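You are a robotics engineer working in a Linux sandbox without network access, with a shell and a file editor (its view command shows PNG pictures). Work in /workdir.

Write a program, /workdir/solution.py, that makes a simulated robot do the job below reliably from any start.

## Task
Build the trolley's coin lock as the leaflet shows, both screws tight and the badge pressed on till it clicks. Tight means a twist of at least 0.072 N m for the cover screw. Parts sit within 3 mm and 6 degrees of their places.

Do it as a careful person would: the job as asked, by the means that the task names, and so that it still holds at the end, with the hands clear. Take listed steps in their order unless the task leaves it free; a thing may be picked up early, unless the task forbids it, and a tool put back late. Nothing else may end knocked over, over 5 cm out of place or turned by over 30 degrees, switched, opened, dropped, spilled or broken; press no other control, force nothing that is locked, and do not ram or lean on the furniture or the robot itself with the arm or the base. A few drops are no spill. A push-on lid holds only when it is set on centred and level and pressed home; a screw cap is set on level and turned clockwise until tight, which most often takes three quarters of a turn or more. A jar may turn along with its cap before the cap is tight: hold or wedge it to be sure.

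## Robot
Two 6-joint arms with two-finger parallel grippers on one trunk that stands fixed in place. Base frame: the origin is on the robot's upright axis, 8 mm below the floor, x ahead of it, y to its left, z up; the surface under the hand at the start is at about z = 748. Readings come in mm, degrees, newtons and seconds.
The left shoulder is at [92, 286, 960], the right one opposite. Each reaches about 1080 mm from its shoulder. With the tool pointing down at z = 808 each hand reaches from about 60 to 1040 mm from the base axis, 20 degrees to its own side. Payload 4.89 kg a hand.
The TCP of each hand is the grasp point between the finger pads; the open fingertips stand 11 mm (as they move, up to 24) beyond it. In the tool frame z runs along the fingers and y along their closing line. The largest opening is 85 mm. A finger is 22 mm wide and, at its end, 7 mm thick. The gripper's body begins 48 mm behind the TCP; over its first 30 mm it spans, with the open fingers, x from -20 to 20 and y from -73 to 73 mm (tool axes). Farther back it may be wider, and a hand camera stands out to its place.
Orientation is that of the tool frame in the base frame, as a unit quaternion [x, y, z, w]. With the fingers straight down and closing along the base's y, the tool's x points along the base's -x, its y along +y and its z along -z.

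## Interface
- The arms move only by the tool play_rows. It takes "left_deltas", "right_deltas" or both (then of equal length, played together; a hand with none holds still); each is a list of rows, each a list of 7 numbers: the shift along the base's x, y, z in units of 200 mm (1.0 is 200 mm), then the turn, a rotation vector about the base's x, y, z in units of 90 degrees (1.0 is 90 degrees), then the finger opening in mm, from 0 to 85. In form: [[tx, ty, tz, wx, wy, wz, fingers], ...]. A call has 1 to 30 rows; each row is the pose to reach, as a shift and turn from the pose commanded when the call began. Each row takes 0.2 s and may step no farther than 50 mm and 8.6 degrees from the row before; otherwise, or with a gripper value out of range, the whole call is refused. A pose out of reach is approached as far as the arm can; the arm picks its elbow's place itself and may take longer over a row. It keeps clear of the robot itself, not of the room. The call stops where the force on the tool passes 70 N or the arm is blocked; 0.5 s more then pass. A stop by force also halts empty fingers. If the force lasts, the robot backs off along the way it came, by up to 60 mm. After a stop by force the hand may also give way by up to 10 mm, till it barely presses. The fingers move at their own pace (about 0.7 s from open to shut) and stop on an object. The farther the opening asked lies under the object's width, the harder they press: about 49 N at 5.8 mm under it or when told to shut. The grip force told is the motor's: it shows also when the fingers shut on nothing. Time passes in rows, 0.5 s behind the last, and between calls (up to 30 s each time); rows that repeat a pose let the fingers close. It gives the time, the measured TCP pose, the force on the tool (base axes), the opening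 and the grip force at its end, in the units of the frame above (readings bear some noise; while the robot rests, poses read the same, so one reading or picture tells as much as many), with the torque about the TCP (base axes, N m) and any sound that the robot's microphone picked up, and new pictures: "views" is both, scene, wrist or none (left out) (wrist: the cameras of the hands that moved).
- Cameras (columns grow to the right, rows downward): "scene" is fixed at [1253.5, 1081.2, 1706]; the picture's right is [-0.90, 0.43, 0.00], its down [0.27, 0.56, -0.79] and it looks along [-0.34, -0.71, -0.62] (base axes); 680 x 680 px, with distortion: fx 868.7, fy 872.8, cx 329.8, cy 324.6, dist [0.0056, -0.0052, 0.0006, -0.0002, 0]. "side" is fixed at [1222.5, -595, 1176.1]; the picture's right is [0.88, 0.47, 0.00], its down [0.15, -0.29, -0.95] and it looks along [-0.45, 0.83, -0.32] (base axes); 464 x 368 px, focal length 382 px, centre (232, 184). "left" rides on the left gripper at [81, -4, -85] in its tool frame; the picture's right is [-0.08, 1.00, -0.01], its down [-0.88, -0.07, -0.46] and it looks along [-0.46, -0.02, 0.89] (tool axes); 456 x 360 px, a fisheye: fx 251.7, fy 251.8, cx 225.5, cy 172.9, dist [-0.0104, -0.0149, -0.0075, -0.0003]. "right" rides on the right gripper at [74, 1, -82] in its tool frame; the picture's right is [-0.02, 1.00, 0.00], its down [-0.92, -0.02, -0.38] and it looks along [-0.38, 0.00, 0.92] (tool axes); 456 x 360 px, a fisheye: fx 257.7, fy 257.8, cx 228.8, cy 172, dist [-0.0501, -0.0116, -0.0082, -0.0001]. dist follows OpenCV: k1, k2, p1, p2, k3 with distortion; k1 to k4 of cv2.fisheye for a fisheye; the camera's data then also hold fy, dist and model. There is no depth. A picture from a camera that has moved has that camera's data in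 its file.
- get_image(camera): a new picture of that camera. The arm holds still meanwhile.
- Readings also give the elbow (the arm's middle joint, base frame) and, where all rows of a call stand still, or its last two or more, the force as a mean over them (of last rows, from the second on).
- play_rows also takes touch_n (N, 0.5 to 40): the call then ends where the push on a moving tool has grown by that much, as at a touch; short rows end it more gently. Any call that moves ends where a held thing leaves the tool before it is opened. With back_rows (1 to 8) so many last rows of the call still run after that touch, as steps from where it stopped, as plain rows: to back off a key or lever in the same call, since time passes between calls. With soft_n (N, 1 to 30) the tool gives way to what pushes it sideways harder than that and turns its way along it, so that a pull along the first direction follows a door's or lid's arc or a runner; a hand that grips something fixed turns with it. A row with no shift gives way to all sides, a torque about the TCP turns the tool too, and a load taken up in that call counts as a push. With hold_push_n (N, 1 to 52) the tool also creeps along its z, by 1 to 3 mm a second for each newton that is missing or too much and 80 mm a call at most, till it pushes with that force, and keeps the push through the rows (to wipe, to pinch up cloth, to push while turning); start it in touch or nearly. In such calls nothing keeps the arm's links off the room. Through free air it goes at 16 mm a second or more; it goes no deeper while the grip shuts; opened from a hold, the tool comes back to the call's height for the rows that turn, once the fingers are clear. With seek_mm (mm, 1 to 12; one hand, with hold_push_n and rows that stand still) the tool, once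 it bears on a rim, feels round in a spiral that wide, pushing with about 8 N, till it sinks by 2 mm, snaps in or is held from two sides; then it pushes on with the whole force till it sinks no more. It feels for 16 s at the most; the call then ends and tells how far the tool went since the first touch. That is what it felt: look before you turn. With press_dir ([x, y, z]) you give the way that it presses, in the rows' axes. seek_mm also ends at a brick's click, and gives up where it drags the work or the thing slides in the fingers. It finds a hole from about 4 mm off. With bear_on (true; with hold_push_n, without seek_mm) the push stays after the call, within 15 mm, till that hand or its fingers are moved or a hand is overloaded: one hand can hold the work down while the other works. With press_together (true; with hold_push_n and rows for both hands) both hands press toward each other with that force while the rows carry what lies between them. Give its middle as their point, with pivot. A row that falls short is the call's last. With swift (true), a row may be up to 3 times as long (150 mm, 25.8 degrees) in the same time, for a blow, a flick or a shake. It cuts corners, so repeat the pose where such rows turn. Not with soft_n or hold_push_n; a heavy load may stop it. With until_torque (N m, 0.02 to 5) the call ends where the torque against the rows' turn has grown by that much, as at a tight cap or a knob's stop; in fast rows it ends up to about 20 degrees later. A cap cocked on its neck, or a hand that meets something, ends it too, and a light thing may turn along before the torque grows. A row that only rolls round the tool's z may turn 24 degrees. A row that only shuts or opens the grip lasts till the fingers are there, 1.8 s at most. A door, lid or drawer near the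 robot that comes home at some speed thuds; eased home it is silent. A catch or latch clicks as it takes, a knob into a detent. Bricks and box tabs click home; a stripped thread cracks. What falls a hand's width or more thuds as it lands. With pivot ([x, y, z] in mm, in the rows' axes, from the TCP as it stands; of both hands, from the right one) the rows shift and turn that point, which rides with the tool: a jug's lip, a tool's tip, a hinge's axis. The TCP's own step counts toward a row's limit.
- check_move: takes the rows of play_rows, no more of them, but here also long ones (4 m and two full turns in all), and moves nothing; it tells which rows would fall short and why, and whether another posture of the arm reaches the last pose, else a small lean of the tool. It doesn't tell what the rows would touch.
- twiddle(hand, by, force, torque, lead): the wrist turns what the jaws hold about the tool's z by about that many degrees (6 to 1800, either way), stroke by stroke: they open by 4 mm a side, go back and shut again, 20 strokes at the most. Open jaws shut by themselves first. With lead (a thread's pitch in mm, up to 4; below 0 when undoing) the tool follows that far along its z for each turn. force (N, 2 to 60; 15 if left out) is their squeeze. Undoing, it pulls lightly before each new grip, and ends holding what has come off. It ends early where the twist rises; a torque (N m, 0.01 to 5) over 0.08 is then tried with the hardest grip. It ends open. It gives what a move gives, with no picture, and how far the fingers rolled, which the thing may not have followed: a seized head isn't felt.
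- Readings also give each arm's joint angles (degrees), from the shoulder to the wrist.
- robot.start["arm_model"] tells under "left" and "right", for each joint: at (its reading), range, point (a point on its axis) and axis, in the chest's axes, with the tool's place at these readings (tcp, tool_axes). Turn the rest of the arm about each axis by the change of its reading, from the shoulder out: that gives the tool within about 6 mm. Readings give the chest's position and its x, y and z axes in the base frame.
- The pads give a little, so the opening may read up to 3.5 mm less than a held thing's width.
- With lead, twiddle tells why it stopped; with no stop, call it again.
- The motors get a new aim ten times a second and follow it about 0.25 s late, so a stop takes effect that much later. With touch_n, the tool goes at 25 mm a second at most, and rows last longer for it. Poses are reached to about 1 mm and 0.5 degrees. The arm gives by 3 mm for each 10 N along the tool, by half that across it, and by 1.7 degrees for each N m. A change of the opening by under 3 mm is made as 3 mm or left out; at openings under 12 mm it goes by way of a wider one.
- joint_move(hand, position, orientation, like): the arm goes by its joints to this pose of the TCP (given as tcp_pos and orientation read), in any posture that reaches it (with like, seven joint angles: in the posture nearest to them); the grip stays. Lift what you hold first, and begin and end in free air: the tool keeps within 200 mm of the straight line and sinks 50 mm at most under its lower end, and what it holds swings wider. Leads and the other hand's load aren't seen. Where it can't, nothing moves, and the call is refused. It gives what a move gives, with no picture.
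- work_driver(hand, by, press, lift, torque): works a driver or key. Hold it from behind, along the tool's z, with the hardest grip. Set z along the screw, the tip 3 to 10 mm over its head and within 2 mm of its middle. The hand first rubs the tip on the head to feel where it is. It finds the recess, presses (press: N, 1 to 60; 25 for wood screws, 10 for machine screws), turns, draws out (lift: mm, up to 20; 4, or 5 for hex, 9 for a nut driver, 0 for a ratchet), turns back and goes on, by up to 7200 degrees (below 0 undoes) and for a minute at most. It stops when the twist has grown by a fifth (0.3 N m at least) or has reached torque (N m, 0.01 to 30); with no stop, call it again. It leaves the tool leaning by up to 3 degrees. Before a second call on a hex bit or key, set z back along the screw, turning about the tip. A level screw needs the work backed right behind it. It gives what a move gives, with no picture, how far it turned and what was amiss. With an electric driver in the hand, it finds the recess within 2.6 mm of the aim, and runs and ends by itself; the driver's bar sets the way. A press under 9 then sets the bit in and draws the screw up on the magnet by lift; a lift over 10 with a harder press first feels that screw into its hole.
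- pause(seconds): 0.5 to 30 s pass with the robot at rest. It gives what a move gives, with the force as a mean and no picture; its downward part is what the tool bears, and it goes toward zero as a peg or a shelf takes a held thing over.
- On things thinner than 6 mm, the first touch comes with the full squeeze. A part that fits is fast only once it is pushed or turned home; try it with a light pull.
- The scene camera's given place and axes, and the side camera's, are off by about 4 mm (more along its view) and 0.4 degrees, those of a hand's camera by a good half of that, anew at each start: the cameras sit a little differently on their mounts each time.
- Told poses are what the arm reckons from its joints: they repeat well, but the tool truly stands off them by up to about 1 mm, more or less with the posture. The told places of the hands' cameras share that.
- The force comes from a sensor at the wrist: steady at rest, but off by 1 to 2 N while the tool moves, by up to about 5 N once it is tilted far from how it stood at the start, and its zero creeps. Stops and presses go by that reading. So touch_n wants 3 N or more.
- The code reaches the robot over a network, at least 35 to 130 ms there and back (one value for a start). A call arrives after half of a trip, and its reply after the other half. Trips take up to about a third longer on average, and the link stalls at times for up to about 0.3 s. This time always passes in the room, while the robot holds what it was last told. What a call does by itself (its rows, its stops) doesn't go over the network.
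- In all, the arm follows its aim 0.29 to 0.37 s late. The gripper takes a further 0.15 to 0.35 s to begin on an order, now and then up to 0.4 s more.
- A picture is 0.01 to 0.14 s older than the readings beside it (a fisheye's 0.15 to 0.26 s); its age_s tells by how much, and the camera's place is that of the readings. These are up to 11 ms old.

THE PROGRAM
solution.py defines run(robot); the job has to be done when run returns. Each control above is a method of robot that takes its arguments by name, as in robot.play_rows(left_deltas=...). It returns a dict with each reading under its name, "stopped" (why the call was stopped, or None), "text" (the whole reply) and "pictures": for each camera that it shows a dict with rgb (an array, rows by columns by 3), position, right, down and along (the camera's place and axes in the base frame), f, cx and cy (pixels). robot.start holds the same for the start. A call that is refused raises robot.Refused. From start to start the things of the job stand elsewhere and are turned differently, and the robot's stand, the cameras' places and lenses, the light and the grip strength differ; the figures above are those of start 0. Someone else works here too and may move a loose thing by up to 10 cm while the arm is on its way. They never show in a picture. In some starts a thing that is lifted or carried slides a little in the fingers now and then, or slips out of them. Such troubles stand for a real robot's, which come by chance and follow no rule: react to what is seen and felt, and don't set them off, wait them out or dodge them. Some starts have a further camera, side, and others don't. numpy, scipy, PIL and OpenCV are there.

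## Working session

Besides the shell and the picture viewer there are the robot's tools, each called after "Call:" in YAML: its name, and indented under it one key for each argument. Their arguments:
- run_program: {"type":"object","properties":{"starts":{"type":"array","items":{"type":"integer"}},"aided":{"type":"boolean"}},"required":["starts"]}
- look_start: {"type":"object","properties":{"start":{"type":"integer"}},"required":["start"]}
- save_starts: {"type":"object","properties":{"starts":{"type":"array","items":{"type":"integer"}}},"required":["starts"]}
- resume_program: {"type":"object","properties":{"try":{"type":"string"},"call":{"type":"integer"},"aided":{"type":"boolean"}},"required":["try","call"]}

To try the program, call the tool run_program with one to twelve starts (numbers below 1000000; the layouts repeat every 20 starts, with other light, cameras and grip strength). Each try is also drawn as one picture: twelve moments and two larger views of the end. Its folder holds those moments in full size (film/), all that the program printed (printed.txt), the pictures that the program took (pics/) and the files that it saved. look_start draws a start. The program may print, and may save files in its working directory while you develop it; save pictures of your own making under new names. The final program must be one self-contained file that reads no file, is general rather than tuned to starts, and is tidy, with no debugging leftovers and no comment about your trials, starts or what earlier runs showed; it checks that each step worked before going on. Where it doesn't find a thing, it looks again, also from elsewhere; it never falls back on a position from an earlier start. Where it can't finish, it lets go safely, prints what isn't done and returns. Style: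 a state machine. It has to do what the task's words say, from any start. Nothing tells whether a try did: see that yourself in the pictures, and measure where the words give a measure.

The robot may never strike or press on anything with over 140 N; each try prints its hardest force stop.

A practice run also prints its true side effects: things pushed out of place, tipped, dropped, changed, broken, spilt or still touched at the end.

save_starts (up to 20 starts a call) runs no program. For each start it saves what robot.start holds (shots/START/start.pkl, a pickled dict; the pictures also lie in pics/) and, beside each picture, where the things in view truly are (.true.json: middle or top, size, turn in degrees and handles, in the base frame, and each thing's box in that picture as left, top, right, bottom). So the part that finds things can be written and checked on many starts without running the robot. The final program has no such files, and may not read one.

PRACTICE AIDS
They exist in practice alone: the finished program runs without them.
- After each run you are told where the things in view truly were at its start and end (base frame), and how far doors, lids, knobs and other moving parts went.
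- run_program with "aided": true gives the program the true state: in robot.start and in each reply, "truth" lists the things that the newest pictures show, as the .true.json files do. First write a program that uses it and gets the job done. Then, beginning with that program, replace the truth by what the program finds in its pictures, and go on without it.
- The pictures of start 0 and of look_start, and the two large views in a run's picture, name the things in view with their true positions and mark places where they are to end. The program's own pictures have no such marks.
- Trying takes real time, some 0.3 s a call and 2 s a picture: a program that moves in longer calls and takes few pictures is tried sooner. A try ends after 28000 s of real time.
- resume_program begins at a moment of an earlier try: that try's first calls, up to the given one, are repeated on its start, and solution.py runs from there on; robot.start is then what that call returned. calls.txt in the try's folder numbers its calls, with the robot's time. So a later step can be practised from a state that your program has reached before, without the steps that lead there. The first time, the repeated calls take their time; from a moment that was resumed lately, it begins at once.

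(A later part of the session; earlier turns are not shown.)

Call:
run_program:
  starts: [185,186,187,188,189,190,191,192,193,194,195,196]
  aided: true

```text
start 185: the program ran to its end; ended at 3049 s after 1245 calls; force stops 0; side effects: none; picture: runs/047_start185/film.png
truly, at the start (base frame, mm): coin drawer middle [871.0, -27.0, 752.0], turned 51.0 degrees; locking slide middle [662.0, -147.0, 752.0], turned -112.0 degrees; chain anchor middle [827.0, 471.0, 752.0], turned -156.0 degrees; pawl buffer middle [834.0, 369.0, 756.0], turned 99.0 degrees; pawl middle [796.0, -17.0, 750.0], turned 56.0 degrees; pawl buffer middle [827.0, 414.0, 756.0], turned 99.0 degrees; pawl middle [850.0, 59.0, 750.0], turned -71.0 degrees; guide plate middle [912.0, -224.0, 750.0], turned 79.0 degrees; lock cover middle [718.0, 354.0, 759.0], turned 102.0 degrees; cover screw middle [848.0, 281.0, 765.0], turned 99.0 degrees; cover screw middle [841.0, 325.0, 765.0], turned 99.0 degrees; coin badge middle [771.0, -88.0, 750.0], turned -174.0 degrees; electric cross screwdriver middle [668.0, 461.0, 904.0], turned 99.0 degrees; way bar (green end pushed in: it drives in; red: o middle [672.0, 462.0, 853.0], slid to 5.0 (shut -5.0, open 5.0); cross screwdriver middle [652.0, 545.0, 846.0], turned 99.0 degrees; electric cross screwdriver shaft middle [667.0, 461.0, 800.0], turned to 0.0 degrees (shut 0.0, open 360.0)
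truly, at the end (base frame, mm): coin drawer middle [871.0, -27.0, 752.0], turned 51.0 degrees; locking slide middle [662.0, -147.0, 752.0], turned -112.0 degrees; chain anchor middle [878.0, 189.0, 751.0], turned -39.0 degrees; pawl buffer middle [834.0, 369.0, 756.0], turned 99.0 degrees; pawl middle [796.0, -17.0, 750.0], turned 56.0 degrees; pawl buffer middle [827.0, 414.0, 756.0], turned 99.0 degrees; pawl middle [850.0, 59.0, 750.0], turned -71.0 degrees; guide plate middle [912.0, -224.0, 750.0], turned 79.0 degrees; lock cover middle [718.0, 354.0, 759.0], turned 102.0 degrees; cover screw middle [848.0, 281.0, 765.0], turned 99.0 degrees; cover screw middle [841.0, 325.0, 765.0], turned 99.0 degrees; coin badge middle [771.0, -88.0, 750.0], turned -174.0 degrees; electric cross screwdriver middle [668.0, 461.0, 904.0], turned 99.0 degrees; cross screwdriver middle [652.0, 545.0, 846.0], turned 99.0 degrees; way bar (green end pushed in: it drives in; red: o middle [672.0, 462.0, 853.0], slid to 5.0 (shut -5.0, open 5.0); stock carton middle [623.0, -366.0, 802.0], turned 146.0 degrees
truly, parts that move: way bar (green end pushed in: it drives in; red: o slides from -5 (shut) to 5 (open) mm: 5 at the start, 5 to 5 on the way, 5 at the end; electric cross screwdriver shaft turns from 0 (shut) to 360 (open) degrees: 0 at the start, 0 to 0 on the way, 0 at the end
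Trouble: forced
Trouble: the chain anchor wasn't found
Trouble: the chain anchor wasn't found
Trouble: the chain anchor wasn't found
Trouble: the chain anchor wasn't found
Trouble: the chain anchor wasn't found
Trouble: the chain anchor wasn't found
Trouble: the chain anchor couldn't be brought to its place
Not done: seat the chain anchor, seat the locking slide, seat the pawl buffer, seat the pawl buffer, seat the pawl, seat the pawl, seat the guide plate, seat the coin drawer, seat the lock cover, seat the cover screw, seat the cover screw, seat the coin badge, tighten a cover screw, tighten a cover screw, press the badge on

start 186: the simulator could not run this start; take another

start 187: the program ran to its end; ended at 1878 s after 786 calls; force stops 0; side effects: none; picture: runs/047_start187/film.png
truly, at the start (base frame, mm): coin drawer middle [726.0, -244.0, 738.0], turned 89.0 degrees; locking slide middle [799.0, -302.0, 738.0], turned 92.0 degrees; chain anchor middle [950.0, -333.0, 738.0], turned 67.0 degrees; pawl buffer middle [896.0, 143.0, 741.0], turned 85.0 degrees; pawl middle [817.0, -179.0, 736.0], turned 98.0 degrees; pawl buffer middle [899.0, 188.0, 741.0], turned 85.0 degrees; pawl middle [748.0, -191.0, 736.0], turned 109.0 degrees; guide plate middle [754.0, -377.0, 735.0], turned 75.0 degrees; lock cover middle [731.0, 169.0, 744.0], turned 77.0 degrees; cover screw middle [888.0, 53.0, 750.0], turned 85.0 degrees; cover screw middle [892.0, 98.0, 750.0], turned 85.0 degrees; coin badge middle [1021.0, 196.0, 736.0], turned 95.0 degrees; electric cross screwdriver middle [757.0, 272.0, 889.0], turned 85.0 degrees; way bar (green end pushed in: it drives in; red: o middle [761.0, 272.0, 839.0], slid to 5.0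 (shut -5.0, open 5.0); cross screwdriver middle [761.0, 357.0, 831.0], turned 85.0 degrees; electric cross screwdriver shaft middle [756.0, 272.0, 786.0], turned to 0.0 degrees (shut 0.0, open 360.0)
truly, at the end (base frame, mm): coin drawer middle [726.0, -244.0, 738.0], turned 89.0 degrees; locking slide middle [758.0, -47.0, 793.0], turned 85.0 degrees; chain anchor middle [714.0, -43.0, 793.0], turned 88.0 degrees; pawl buffer middle [761.0, -59.0, 798.0], turned 108.0 degrees; pawl middle [817.0, -179.0, 736.0], turned 98.0 degrees; pawl buffer middle [747.0, -24.0, 793.0], turned 116.0 degrees; pawl middle [748.0, -191.0, 736.0], turned 109.0 degrees; guide plate middle [754.0, -377.0, 735.0], turned 75.0 degrees; lock cover middle [731.0, 169.0, 744.0], turned 77.0 degrees; cover screw middle [888.0, 53.0, 750.0], turned 85.0 degrees; cover screw middle [892.0, 98.0, 750.0], turned 85.0 degrees; coin badge middle [1021.0, 196.0, 736.0], turned 95.0 degrees; stock carton middle [448.0, -551.0, 784.0], turned 90.0 degrees; stock carton middle [569.0, 485.0, 769.0], turned 60.0 degrees; electric cross screwdriver middle [757.0, 272.0, 889.0], turned 85.0 degrees; cross screwdriver middle [761.0, 357.0, 831.0], turned 85.0 degrees
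truly, parts that move: way bar (green end pushed in: it drives in; red: o slides from -5 (shut) to 5 (open) mm: 5 at the start, 5 to 5 on the way, 5 at the end; electric cross screwdriver shaft turns from 0 (shut) to 360 (open) degrees: 0 at the start, 0 to 0 on the way, 0 at the end
Trouble: forced
Trouble: there is no way to take the pawl buffer
Trouble: there is no way to take the pawl buffer
Trouble: there is no way to take the pawl buffer
Trouble: there is no way to take the pawl buffer
Trouble: there is no way to take the pawl buffer
Trouble: the right arm was stopped (it leant on something)
Trouble: there is no way to take the pawl buffer
Trouble: the pawl buffer wasn't found
Trouble: the pawl buffer wasn't found
Trouble: the pawl buffer wasn't found
Not done: seat the pawl buffer, seat the pawl, seat the pawl, seat the guide plate, seat the coin drawer, seat the lock cover, seat the cover screw, seat the cover screw, seat the coin badge, tighten a cover screw, tighten a cover screw, press the badge on

start 188: the program ran to its end; ended at 1031 s after 437 calls; force stops 0; side effects: none; picture: runs/047_start188/film.png
truly, at the start (base frame, mm): coin drawer middle [824.0, 50.0, 755.0], turned 113.0 degrees; locking slide middle [853.0, 556.0, 755.0], turned 170.0 degrees; chain anchor middle [919.0, -63.0, 755.0], turned 129.0 degrees; pawl buffer middle [816.0, 422.0, 758.0], turned 85.0 degrees; pawl middle [741.0, 53.0, 753.0], turned 103.0 degrees; pawl buffer middle [805.0, 465.0, 758.0], turned 104.0 degrees; pawl middle [875.0, 116.0, 753.0], turned 73.0 degrees; guide plate middle [939.0, 16.0, 752.0], turned 83.0 degrees; lock cover middle [686.0, 370.0, 761.0], turned 105.0 degrees; cover screw middle [838.0, 334.0, 767.0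], turned 104.0 degrees; cover screw middle [827.0, 378.0, 767.0], turned 104.0 degrees; coin badge middle [787.0, -36.0, 753.0], turned 28.0 degrees; electric cross screwdriver middle [643.0, 499.0, 906.0], turned 104.0 degrees; way bar (green end pushed in: it drives in; red: o middle [647.0, 500.0, 856.0], slid to 5.0 (shut -5.0, open 5.0); leaflet middle [538.0, 147.0, 874.0], turned 111.0 degrees; electric cross screwdriver shaft middle [642.0, 499.0, 803.0], turned to 0.0 degrees (shut 0.0, open 360.0)
truly, at the end (base frame, mm): coin drawer middle [800.0, 211.0, 810.0], turned 104.0 degrees; locking slide middle [746.0, 197.0, 810.0], turned -76.0 degrees; chain anchor middle [703.0, 187.0, 810.0], turned 104.0 degrees; pawl buffer middle [729.0, 215.0, 810.0], turned 159.0 degrees; pawl buffer middle [739.0, 174.0, 810.0], turned 179.0 degrees; pawl middle [741.0, 209.0, 813.0], turned 105.0 degrees; guide plate middle [743.0, 196.0, 823.0], turned 104.0 degrees; lock cover middle [757.0, 200.0, 821.0], turned 104.0 degrees; cover screw middle [769.0, 224.0, 819.0], turned -1.0 degrees; cover screw middle [779.0, 185.0, 819.0], turned -18.0 degrees; coin badge middle [732.0, 194.0, 838.0], turned 104.0 degrees; electric cross screwdriver middle [643.0, 500.0, 906.0], turned 104.0 degrees; cross screwdriver middle [620.0, 581.0, 848.0], turned 104.0 degrees; way bar (green end pushed in: it drives in; red: o middle [648.0, 501.0, 856.0], slid to 5.0 (shut -5.0, open 5.0); electric cross screwdriver shaft middle [642.0, 499.0, 803.0], turned to -3912.0 degrees (shut 0.0, open 360.0); stock carton middle [643.0, -318.0, 802.0], turned 87.0 degrees
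truly, parts that move: way bar (green end pushed in: it drives in; red: o slides from -5 (shut) to 5 (open) mm: 5 at the start, 5 to 5 on the way, 5 at the end; electric cross screwdriver shaft turns from 0 (shut) to 360 (open) degrees: 0 at the start, -3912 to 0 on the way, -3912 at the end
Trouble: forced
Trouble: forced
Trouble: forced

start 189: the program ran to its end; ended at 1914 s after 810 calls; force stops 0; side effects: none; picture: runs/047_start189/film.png
truly, at the start (base frame, mm): coin drawer middle [910.0, -215.0, 756.0], turned 78.0 degrees; locking slide middle [824.0, -133.0, 756.0], turned -54.0 degrees; chain anchor middle [836.0, -327.0, 756.0], turned 83.0 degrees; pawl buffer middle [891.0, 228.0, 759.0], turned 90.0 degrees; pawl middle [887.0, -279.0, 753.0], turned -62.0 degrees; pawl buffer middle [891.0, 273.0, 759.0], turned 90.0 degrees; pawl middle [705.0, -168.0, 753.0], turned 83.0 degrees; guide plate middle [975.0, 346.0, 753.0], turned 117.0 degrees; lock cover middle [744.0, 206.0, 762.0], turned 82.0 degrees; cover screw middle [892.0, 138.0, 768.0], turned 90.0 degrees; cover screw middle [892.0, 183.0, 768.0], turned 90.0 degrees; coin badge middle [793.0, -265.0, 754.0], turned -157.0 degrees; leaflet middle [539.0, 43.0, 887.0], turned 90.0 degrees; electric cross screwdriver middle [741.0, 345.0, 907.0], turned 90.0 degrees; way bar (green end pushed in: it drives in; red: o middle [746.0, 345.0, 857.0], slid to 5.0 (shut -5.0, open 5.0); electric cross screwdriver shaft middle [741.0, 345.0, 803.0], turned to 0.0 degrees (shut 0.0, open 360.0)
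truly, at the end (base frame, mm): coin drawer middle [910.0, -215.0, 756.0], turned 78.0 degrees; locking slide middle [771.0, 28.0, 811.0], turned -90.0 degrees; chain anchor middle [727.0, 27.0, 811.0], turned 90.0 degrees; pawl buffer middle [891.0, 228.0, 759.0], turned 90.0 degrees; pawl middle [887.0, -279.0, 753.0], turned -62.0 degrees; pawl buffer middle [741.0, 46.0, 812.0], turned 89.0 degrees; pawl middle [705.0, -168.0, 753.0], turned 83.0 degrees; guide plate middle [975.0, 346.0, 753.0], turned 117.0 degrees; lock cover middle [744.0, 206.0, 762.0], turned 82.0 degrees; cover screw middle [892.0, 138.0, 768.0], turned 90.0 degrees; cover screw middle [892.0, 183.0, 768.0], turned 90.0 degrees; coin badge middle [793.0, -265.0, 754.0], turned -157.0 degrees; stock carton middle [560.0, -481.0, 807.0], turned 135.0 degrees; electric cross screwdriver middle [741.0, 345.0, 907.0], turned 90.0 degrees; cross screwdriver middle [738.0, 430.0, 849.0], turned 90.0 degrees; stock carton middle [550.0, 525.0, 785.0], turned 62.0 degrees
truly, parts that move: way bar (green end pushed in: it drives in; red: o slides from -5 (shut) to 5 (open) mm: 5 at the start, 5 to 5 on the way, 5 at the end; electric cross screwdriver shaft turns from 0 (shut) to 360 (open) degrees: 0 at the start, 0 to 0 on the way, 0 at the end
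Trouble: forced
Trouble: there is no way to take the pawl buffer
Trouble: there is no way to take the pawl buffer
Trouble: there is no way to take the pawl buffer
Trouble: there is no way to take the pawl buffer
Trouble: there is no way to take the pawl buffer
Trouble: there is no way to take the pawl buffer
Trouble: the pawl buffer wasn't found
Trouble: there is no way to take the pawl buffer
Trouble: the pawl buffer wasn't found
Trouble: the pawl buffer wasn't found
Not done: seat the pawl buffer, seat the pawl buffer, seat the pawl, seat the pawl, seat the guide plate, seat the coin drawer, seat the lock cover, seat the cover screw, seat the cover screw, seat the coin badge, tighten a cover screw, tighten a cover screw, press the badge on

start 190: the program ran to its end; ended at 1575 s after 574 calls; force stops 0; side effects: none; picture: runs/047_start190/film.png
truly, at the start (base frame, mm): coin drawer middle [877.0, -229.0, 747.0], turned 61.0 degrees; locking slide middle [982.0, -229.0, 747.0], turned 51.0 degrees; chain anchor middle [808.0, -374.0, 747.0], turned 71.0 degrees; pawl buffer middle [903.0, 128.0, 750.0], turned 83.0 degrees; pawl middle [780.0, -239.0, 745.0], turned 89.0 degrees; pawl buffer middle [908.0, 173.0, 750.0], turned 83.0 degrees; pawl middle [784.0, -301.0, 745.0], turned 91.0 degrees; guide plate middle [953.0, 275.0, 744.0], turned 91.0 degrees; lock cover middle [687.0, 157.0, 753.0], turned 93.0 degrees; cover screw middle [892.0, 39.0, 759.0], turned 83.0 degrees; cover screw middle [897.0, 84.0, 759.0], turned 83.0 degrees; coin badge middle [724.0, -423.0, 745.0], turned 8.0 degrees; electric cross screwdriver middle [769.0, 262.0, 898.0], turned 83.0 degrees; way bar (green end pushed in: it drives in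; red: o middle [773.0, 262.0, 848.0], slid to 5.0 (shut -5.0, open 5.0); cross screwdriver middle [776.0, 347.0, 840.0], turned 83.0 degrees; electric cross screwdriver shaft middle [768.0, 263.0, 794.0], turned to 0.0 degrees (shut 0.0, open 360.0)
truly, at the end (base frame, mm): coin drawer middle [877.0, -229.0, 747.0], turned 61.0 degrees; locking slide middle [758.0, -56.0, 802.0], turned -97.0 degrees; chain anchor middle [714.0, -50.0, 802.0], turned 83.0 degrees; pawl buffer middle [743.0, -76.0, 802.0], turned 158.0 degrees; pawl middle [754.0, -68.0, 805.0], turned 83.0 degrees; pawl buffer middle [749.0, -34.0, 802.0], turned 158.0 degrees; pawl middle [757.0, -44.0, 805.0], turned 84.0 degrees; guide plate middle [1025.0, -30.0, 744.0], turned 95.0 degrees; lock cover middle [687.0, 157.0, 753.0], turned 93.0 degrees; cover screw middle [892.0, 39.0, 759.0], turned 83.0 degrees; cover screw middle [897.0, 84.0, 759.0], turned 83.0 degrees; coin badge middle [724.0, -423.0, 745.0], turned 8.0 degrees; stock carton middle [488.0, -496.0, 794.0], turned 72.0 degrees; stock carton middle [611.0, 476.0, 779.0], turned 91.0 degrees; electric cross screwdriver middle [769.0, 262.0, 898.0], turned 83.0 degrees; cross screwdriver middle [776.0, 347.0, 840.0], turned 83.0 degrees
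truly, parts that move: way bar (green end pushed in: it drives in; red: o slides from -5 (shut) to 5 (open) mm: 5 at the start, 5 to 5 on the way, 5 at the end; electric cross screwdriver shaft turns from 0 (shut) to 360 (open) degrees: 0 at the start, 0 to 0 on the way, 0 at the end
Trouble: forced
Trouble: the pawl wasn't gripped
Trouble: forced
Trouble: there is no way to take the guide plate
Trouble: there is no way to take the guide plate
Trouble: there is no way to take the guide plate
Trouble: there is no way to take the guide plate
Trouble: there is no way to take the guide plate
Trouble: there is no way to take the guide plate
Trouble: there is no way to take the guide plate
Trouble: there is no way to take the guide plate
Trouble: there is no way to take the guide plate
Trouble: the guide plate couldn't be brought to its place
Not done: seat the guide plate, seat the coin drawer, seat the lock cover, seat the cover screw, seat the cover screw, seat the coin badge, tighten a cover screw, tighten a cover screw, press the badge on

start 191: the program ran to its end; ended at 3018 s after 1328 calls; force stops 0; side effects: none; picture: runs/047_start191/film.png
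truly, at the start (base frame, mm): coin drawer middle [993.0, -52.0, 755.0], turned 106.0 degrees; locking slide middle [711.0, -32.0, 755.0], turned -103.0 degrees; chain anchor middle [933.0, -128.0, 755.0], turned 145.0 degrees; pawl buffer middle [858.0, 336.0, 759.0], turned 97.0 degrees; pawl middle [816.0, -73.0, 753.0], turned 59.0 degrees; pawl buffer middle [852.0, 381.0, 759.0], turned 97.0 degrees; pawl middle [759.0, 506.0, 753.0], turned 3.0 degrees; guide plate middle [976.0, -230.0, 753.0], turned 106.0 degrees; lock cover middle [656.0, 312.0, 762.0], turned 105.0 degrees; cover screw middle [869.0, 247.0, 767.0], turned 97.0 degrees; cover screw middle [863.0, 291.0, 767.0], turned 97.0 degrees; coin badge middle [830.0, -144.0, 753.0], turned 162.0 degrees; electric cross screwdriver middle [695.0, 433.0, 907.0], turned 97.0 degrees; leaflet middle [566.0, 25.0, 878.0], turned 97.0 degrees; cross screwdriver middle [681.0, 517.0, 849.0], turned 97.0 degrees; way bar (green end pushed in: it drives in; red: o middle [699.0, 434.0, 856.0], slid to 5.0 (shut -5.0, open 5.0)
truly, at the end (base frame, mm): coin drawer middle [818.0, 129.0, 810.0], turned 97.0 degrees; chain anchor middle [719.0, 116.0, 810.0], turned -82.0 degrees; pawl middle [759.0, 134.0, 813.0], turned 97.0 degrees; pawl middle [762.0, 110.0, 813.0], turned 97.0 degrees; guide plate middle [760.0, 122.0, 823.0], turned 98.0 degrees; lock cover middle [774.0, 123.0, 822.0], turned 97.0 degrees; cover screw middle [784.0, 191.0, 751.0], turned -27.0 degrees; cover screw middle [863.0, 291.0, 767.0], turned 97.0 degrees; coin badge middle [830.0, -144.0, 753.0], turned 162.0 degrees; electric cross screwdriver middle [695.0, 433.0, 907.0], turned 97.0 degrees; cross screwdriver middle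 [681.0, 517.0, 849.0], turned 97.0 degrees; way bar (green end pushed in: it drives in; red: o middle [699.0, 434.0, 856.0], slid to 5.0 (shut -5.0, open 5.0); stock carton middle [618.0, -409.0, 801.0], turned 111.0 degrees; stock carton middle [470.0, 595.0, 787.0], turned 136.0 degrees; electric cross screwdriver shaft middle [694.0, 433.0, 803.0], turned to 0.0 degrees (shut 0.0, open 360.0)
truly, parts that move: way bar (green end pushed in: it drives in; red: o slides from -5 (shut) to 5 (open) mm: 5 at the start, 5 to 5 on the way, 5 at the end; electric cross screwdriver shaft turns from 0 (shut) to 360 (open) degrees: 0 at the start, 0 to 0 on the way, 0 at the end
Trouble: forced
Trouble: forced
Trouble: what the right hand held slipped out
Trouble: forced
Trouble: there is no way to take the cover screw
Trouble: there is no way to take the cover screw
Trouble: there is no way to take the cover screw
Trouble: there is no way to take the cover screw
Trouble: there is no way to take the cover screw
Trouble: there is no way to take the cover screw
Trouble: the cover screw wasn't found
Trouble: the cover screw wasn't found
Trouble: the cover screw wasn't found
Trouble: the cover screw wasn't found
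Not done: seat the cover screw, seat the cover screw, seat the coin badge, tighten a cover screw, tighten a cover screw, press the badge on

start 192: the program ran to its end; ended at 954 s after 404 calls; force stops 0; side effects: none; picture: runs/047_start192/film.png
truly, at the start (base frame, mm): coin drawer middle [1018.0, -88.0, 746.0], turned 94.0 degrees; locking slide middle [929.0, -153.0, 746.0], turned 124.0 degrees; chain anchor middle [794.0, 464.0, 746.0], turned -179.0 degrees; pawl buffer middle [882.0, 294.0, 749.0], turned 95.0 degrees; pawl middle [744.0, -50.0, 743.0], turned 77.0 degrees; pawl buffer middle [878.0, 339.0, 749.0], turned 95.0 degrees; pawl middle [836.0, -146.0, 743.0], turned -68.0 degrees; guide plate middle [830.0, -243.0, 743.0], turned 72.0 degrees; lock cover middle [795.0, 283.0, 752.0], turned 74.0 degrees; cover screw middle [890.0, 204.0, 758.0], turned 95.0 degrees; cover screw middle [886.0, 249.0, 758.0], turned 95.0 degrees; coin badge middle [752.0, -129.0, 744.0], turned -161.0 degrees; electric cross screwdriver middle [723.0, 398.0, 897.0], turned 95.0 degrees; way bar (green end pushed in: it drives in; red: o middle [728.0, 398.0, 847.0], slid to 5.0 (shut -5.0, open 5.0); cross screwdriver middle [713.0, 482.0, 839.0], turned 95.0 degrees; electric cross screwdriver shaft middle [722.0, 398.0, 793.0], turned to 0.0 degrees (shut 0.0, open 360.0)
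truly, at the end (base frame, mm): coin drawer middle [833.0, 89.0, 801.0], turned 95.0 degrees; locking slide middle [778.0, 84.0, 801.0], turned 95.0 degrees; chain anchor middle [734.0, 80.0, 801.0], turned 95.0 degrees; pawl middle [777.0, 72.0, 803.0], turned 95.0 degrees; pawl middle [775.0, 96.0, 803.0], turned 95.0 degrees; guide plate middle [776.0, 84.0, 814.0], turned 94.0 degrees; lock cover middle [790.0, 84.0, 812.0], turned 95.0 degrees; cover screw middle [805.0, 106.0, 810.0], turned -10.0 degrees; cover screw middle [808.0, 66.0, 810.0], turned 0.0 degrees; coin badge middle [764.0, 82.0, 828.0], turned 95.0 degrees; electric cross screwdriver middle [723.0, 398.0, 897.0], turned 95.0 degrees; stock carton middle [575.0, -467.0, 791.0], turned 93.0 degrees; cross screwdriver middle [713.0, 482.0, 839.0], turned 95.0 degrees; way bar (green end pushed in: it drives in; red: o middle [727.0, 399.0, 847.0], slid to 5.0 (shut -5.0, open 5.0); stock carton middle [507.0, 567.0, 777.0], turned 132.0 degrees; electric cross screwdriver shaft middle [722.0, 398.0, 793.0], turned to -3877.4 degrees (shut 0.0, open 360.0)
truly, parts that move: way bar (green end pushed in: it drives in; red: o slides from -5 (shut) to 5 (open) mm: 5 at the start, 5 to 5 on the way, 5 at the end; electric cross screwdriver shaft turns from 0 (shut) to 360 (open) degrees: 0 at the start, -3877.4 to 0 on the way, -3877.4 at the end
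Trouble: forced
Trouble: forced

start 193: the program ran to its end; ended at 2409 s after 880 calls; force stops 0; side effects: none; picture: runs/047_start193/film.png
truly, at the start (base frame, mm): coin drawer middle [809.0, -209.0, 746.0], turned 71.0 degrees; locking slide middle [718.0, -168.0, 746.0], turned 64.0 degrees; chain anchor middle [912.0, -216.0, 746.0], turned 66.0 degrees; pawl buffer middle [894.0, 210.0, 750.0], turned 88.0 degrees; pawl middle [850.0, -112.0, 744.0], turned 105.0 degrees; pawl buffer middle [895.0, 255.0, 750.0], turned 88.0 degrees; pawl middle [796.0, -349.0, 744.0], turned 72.0 degrees; guide plate middle [725.0, -346.0, 744.0], turned 88.0 degrees; lock cover middle [774.0, 183.0, 753.0], turned 65.0 degrees; cover screw middle [891.0, 120.0, 759.0], turned 88.0 degrees; cover screw middle [893.0, 165.0, 759.0], turned 88.0 degrees; coin badge middle [983.0, 237.0, 744.0], turned 142.0 degrees; leaflet middle [565.0, 2.0, 864.0], turned 85.0 degrees; electric cross screwdriver middle [748.0, 332.0, 898.0], turned 88.0 degrees; stock carton middle [522.0, -450.0, 794.0], turned 125.0 degrees; way bar (green end pushed in: it drives in; red: o middle [753.0, 332.0, 847.0], slid to 5.0 (shut -5.0, open 5.0)
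truly, at the end (base frame, mm): coin drawer middle [809.0, -209.0, 746.0], turned 71.0 degrees; locking slide middle [766.0, 13.0, 801.0], turned 88.0 degrees; chain anchor middle [722.0, 15.0, 801.0], turned 88.0 degrees; pawl buffer middle [754.0, -7.0, 802.0], turned 13.0 degrees; pawl middle [850.0, -112.0, 744.0], turned 105.0 degrees; pawl buffer middle [768.0, 34.0, 803.0], turned 6.0 degrees; pawl middle [750.0, 30.0, 804.0], turned -119.0 degrees; guide plate middle [725.0, -346.0, 744.0], turned 88.0 degrees; lock cover middle [774.0, 183.0, 753.0], turned 65.0 degrees; cover screw middle [891.0, 120.0, 759.0], turned 88.0 degrees; cover screw middle [893.0, 165.0, 759.0], turned 88.0 degrees; coin badge middle [983.0, 237.0, 744.0], turned 142.0 degrees; stock carton middle [522.0, -450.0, 794.0], turned 125.0 degrees; electric cross screwdriver middle [748.0, 332.0, 898.0], turned 88.0 degrees; stock carton middle [547.0, 493.0, 782.0], turned 53.0 degrees; cross screwdriver middle [748.0, 417.0, 840.0], turned 88.0 degrees
truly, parts that move: way bar (green end pushed in: it drives in; red: o slides from -5 (shut) to 5 (open) mm: 5 at the start, 5 to 5 on the way, 5 at the end; electric cross screwdriver shaft turns from 0 (shut) to 360 (open) degrees: 0 at the start, 0 to 0 on the way, 0 at the end
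Trouble: forced
Trouble: forced
Trouble: the pawl wasn't gripped
Trouble: there is no way to take the pawl
Trouble: there is no way to take the pawl
Trouble: there is no way to take the pawl
Trouble: there is no way to take the pawl
Trouble: there is no way to take the pawl
Trouble: there is no way to take the pawl
Trouble: the pawl wasn't found
Trouble: the pawl wasn't found
Trouble: the pawl wasn't found
Not done: seat the pawl, seat the pawl, seat the guide plate, seat the coin drawer, seat the lock cover, seat the cover screw, seat the cover screw, seat the coin badge, tighten a cover screw, tighten a cover screw, press the badge on

start 194: the program ran to its end; ended at 1227 s after 523 calls; force stops 0; side effects: none; picture: runs/047_start194/film.png
truly, at the start (base frame, mm): coin drawer middle [778.0, -83.0, 750.0], turned 92.0 degrees; locking slide middle [889.0, 65.0, 750.0], turned -119.0 degrees; chain anchor middle [1012.0, -121.0, 750.0], turned 132.0 degrees; pawl buffer middle [839.0, 348.0, 754.0], turned 98.0 degrees; pawl middle [801.0, -25.0, 748.0], turned -119.0 degrees; pawl buffer middle [833.0, 392.0, 754.0], turned 98.0 degrees; pawl middle [889.0, 2.0, 748.0], turned 76.0 degrees; guide plate middle [820.0, -172.0, 748.0], turned 101.0 degrees; lock cover middle [654.0, 318.0, 756.0], turned 75.0 degrees; cover screw middle [852.0, 259.0, 762.0], turned 98.0 degrees; cover screw middle [846.0, 303.0, 762.0], turned 98.0 degrees; coin badge middle [778.0, 391.0, 748.0], turned 90.0 degrees; electric cross screwdriver middle [675.0, 443.0, 902.0], turned 98.0 degrees; way bar (green end pushed in: it drives in; red: o middle [680.0, 443.0, 851.0], slid to 5.0 (shut -5.0, open 5.0); cross screwdriver middle [660.0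, 526.0, 844.0], turned 98.0 degrees; electric cross screwdriver shaft middle [674.0, 442.0, 798.0], turned to 0.0 degrees (shut 0.0, open 360.0)
truly, at the end (base frame, mm): coin drawer middle [802.0, 140.0, 805.0], turned 99.0 degrees; locking slide middle [747.0, 132.0, 805.0], turned -82.0 degrees; chain anchor middle [704.0, 126.0, 805.0], turned 99.0 degrees; pawl buffer middle [733.0, 151.0, 806.0], turned 174.0 degrees; pawl middle [744.0, 144.0, 808.0], turned 99.0 degrees; pawl buffer middle [739.0, 109.0, 806.0], turned 174.0 degrees; pawl middle [748.0, 120.0, 808.0], turned 98.0 degrees; guide plate middle [745.0, 133.0, 818.0], turned 97.0 degrees; lock cover middle [760.0, 134.0, 816.0], turned 98.0 degrees; cover screw middle [773.0, 156.0, 814.0], turned -45.0 degrees; cover screw middle [779.0, 117.0, 814.0], turned -38.0 degrees; coin badge middle [734.0, 130.0, 833.0], turned 99.0 degrees; electric cross screwdriver middle [676.0, 443.0, 902.0], turned 98.0 degrees; cross screwdriver middle [660.0, 526.0, 844.0], turned 98.0 degrees; way bar (green end pushed in: it drives in; red: o middle [680.0, 443.0, 851.0], slid to 5.0 (shut -5.0, open 5.0); stock carton middle [588.0, -386.0, 799.0], turned 134.0 degrees
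truly, parts that move: way bar (green end pushed in: it drives in; red: o slides from -5 (shut) to 5 (open) mm: 5 at the start, 5 to 5 on the way, 5 at the end; electric cross screwdriver shaft turns from 0 (shut) to 360 (open) degrees: 0 at the start, -3914.4 to 0 on the way, -3914.4 at the end
Trouble: forced
Trouble: forced
Trouble: forced

start 195: the program ran to its end; ended at 3332 s after 1560 calls; force stops 0; side effects: none; picture: runs/047_start195/film.png
truly, at the start (base frame, mm): coin drawer middle [872.0, -172.0, 754.0], turned 66.0 degrees; locking slide middle [846.0, -369.0, 754.0], turned 68.0 degrees; chain anchor middle [807.0, 119.0, 754.0], turned 180.0 degrees; pawl buffer middle [903.0, 109.0, 758.0], turned 82.0 degrees; pawl middle [935.0, -288.0, 752.0], turned 39.0 degrees; pawl buffer middle [909.0, 154.0, 758.0], turned 82.0 degrees; pawl middle [782.0, -262.0, 752.0], turned 84.0 degrees; guide plate middle [700.0, -359.0, 752.0], turned 80.0 degrees; lock cover middle [684.0, 135.0, 761.0], turned 68.0 degrees; cover screw middle [891.0, 20.0, 766.0], turned 82.0 degrees; cover screw middle [897.0, 64.0, 766.0], turned 82.0 degrees; coin badge middle [718.0, -255.0, 752.0], turned -43.0 degrees; electric cross screwdriver middle [771.0, 245.0, 906.0], turned 82.0 degrees; way bar (green end pushed in: it drives in; red: o middle [776.0, 245.0, 855.0], slid to 5.0 (shut -5.0, open 5.0); leaflet middle [550.0, -166.0, 890.0], turned 80.0 degrees; cross screwdriver middle [780.0, 330.0, 848.0], turned 82.0 degrees
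truly, at the end (base frame, mm): coin drawer middle [872.0, -172.0, 754.0], turned 66.0 degrees; locking slide middle [756.0, -73.0, 809.0], turned 82.0 degrees; chain anchor middle [712.0, -67.0, 809.0], turned 82.0 degrees; pawl buffer middle [903.0, 109.0, 758.0], turned 82.0 degrees; pawl middle [935.0, -288.0, 752.0], turned 39.0 degrees; pawl buffer middle [672.0, -96.0, 751.0], turned 174.0 degrees; pawl middle [782.0, -262.0, 752.0], turned 84.0 degrees; guide plate middle [700.0, -359.0, 752.0], turned 80.0 degrees; lock cover middle [684.0, 134.0, 761.0], turned 67.0 degrees; cover screw middle [891.0, 20.0, 766.0], turned 82.0 degrees; cover screw middle [897.0, 64.0, 766.0], turned 82.0 degrees; coin badge middle [718.0, -255.0, 752.0], turned -43.0 degrees; stock carton middle [421.0, -520.0, 799.0], turned 82.0 degrees; stock carton middle [602.0, 458.0, 786.0], turned 86.0 degrees; electric cross screwdriver middle [771.0, 245.0, 906.0], turned 82.0 degrees; leaflet middle [550.0, -166.0, 890.0], turned 80.0 degrees
truly, parts that move: way bar (green end pushed in: it drives in; red: o slides from -5 (shut) to 5 (open) mm: 5 at the start, 5 to 5 on the way, 5 at the end; electric cross screwdriver shaft turns from 0 (shut) to 360 (open) degrees: 0 at the start, 0 to 0 on the way, 0 at the end
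Trouble: forced
Trouble: forced
Trouble: the pawl buffer wasn't found
Trouble: the pawl buffer wasn't found
Trouble: the pawl buffer wasn't found
Trouble: the pawl buffer wasn't found
Trouble: the pawl buffer wasn't found
Trouble: the pawl buffer wasn't found
Trouble: the pawl buffer wasn't found
Trouble: the pawl buffer wasn't found
Trouble: the pawl buffer wasn't found
Trouble: the pawl buffer wasn't found
Not done: seat the pawl buffer, seat the pawl buffer, seat the pawl, seat the pawl, seat the guide plate, seat the coin drawer, seat the lock cover, seat the cover screw, seat the cover screw, seat the coin badge, tighten a cover screw, tighten a cover screw, press the badge on

start 196: the program ran to its end; ended at 2216 s after 895 calls; force stops 0; side effects: none; picture: runs/047_start196/film.png
truly, at the start (base frame, mm): coin drawer middle [907.0, -189.0, 750.0], turned 98.0 degrees; locking slide middle [803.0, -317.0, 750.0], turned 84.0 degrees; chain anchor middle [825.0, -398.0, 750.0], turned 67.0 degrees; pawl buffer middle [919.0, 116.0, 754.0], turned 82.0 degrees; pawl middle [738.0, -212.0, 748.0], turned 45.0 degrees; pawl buffer middle [925.0, 161.0, 754.0], turned 82.0 degrees; pawl middle [714.0, -250.0, 748.0], turned 116.0 degrees; guide plate middle [746.0, -354.0, 748.0], turned 51.0 degrees; lock cover middle [688.0, 140.0, 757.0], turned 62.0 degrees; cover screw middle [906.0, 27.0, 762.0], turned 82.0 degrees; cover screw middle [912.0, 72.0, 762.0], turned 82.0 degrees; coin badge middle [864.0, 165.0, 748.0], turned 72.0 degrees; leaflet middle [518.0, -223.0, 866.0], turned 80.0 degrees; electric cross screwdriver middle [789.0, 254.0, 902.0], turned 82.0 degrees; way bar (green end pushed in: it drives in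; red: o middle [793.0, 254.0, 851.0], slid to 5.0 (shut -5.0, open 5.0); stock carton middle [470.0, -533.0, 801.0], turned 77.0 degrees
truly, at the end (base frame, mm): coin drawer middle [824.0, -72.0, 805.0], turned 81.0 degrees; locking slide middle [769.0, -64.0, 805.0], turned 82.0 degrees; chain anchor middle [725.0, -57.0, 805.0], turned 82.0 degrees; pawl buffer middle [754.0, -82.0, 806.0], turned -139.0 degrees; pawl middle [765.0, -76.0, 808.0], turned 82.0 degrees; pawl buffer middle [760.0, -41.0, 806.0], turned 18.0 degrees; pawl middle [768.0, -51.0, 808.0], turned 82.0 degrees; guide plate middle [767.0, -64.0, 818.0], turned 82.0 degrees; lock cover middle [780.0, -65.0, 817.0], turned 82.0 degrees; cover screw middle [800.0, -48.0, 815.0], turned -14.0 degrees; cover screw middle [795.0, -88.0, 815.0], turned -101.0 degrees; coin badge middle [755.0, -62.0, 833.0], turned 82.0 degrees; stock carton middle [470.0, -533.0, 801.0], turned 77.0 degrees; leaflet middle [518.0, -223.0, 866.0], turned 80.0 degrees; stock carton middle [631.0, 465.0, 783.0], turned 73.0 degrees; electric cross screwdriver middle [785.0, 256.0, 902.0], turned 81.0 degrees
truly, parts that move: way bar (green end pushed in: it drives in; red: o slides from -5 (shut) to 5 (open) mm: 5 at the start, 5 to 5 on the way, 5 at the end; electric cross screwdriver shaft turns from 0 (shut) to 360 (open) degrees: 0 at the start, -3887.3 to 0 on the way, -3887.3 at the end
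Trouble: forced
Trouble: forced
Trouble: forced
Trouble: forced
Trouble: forced
Trouble: forced
```

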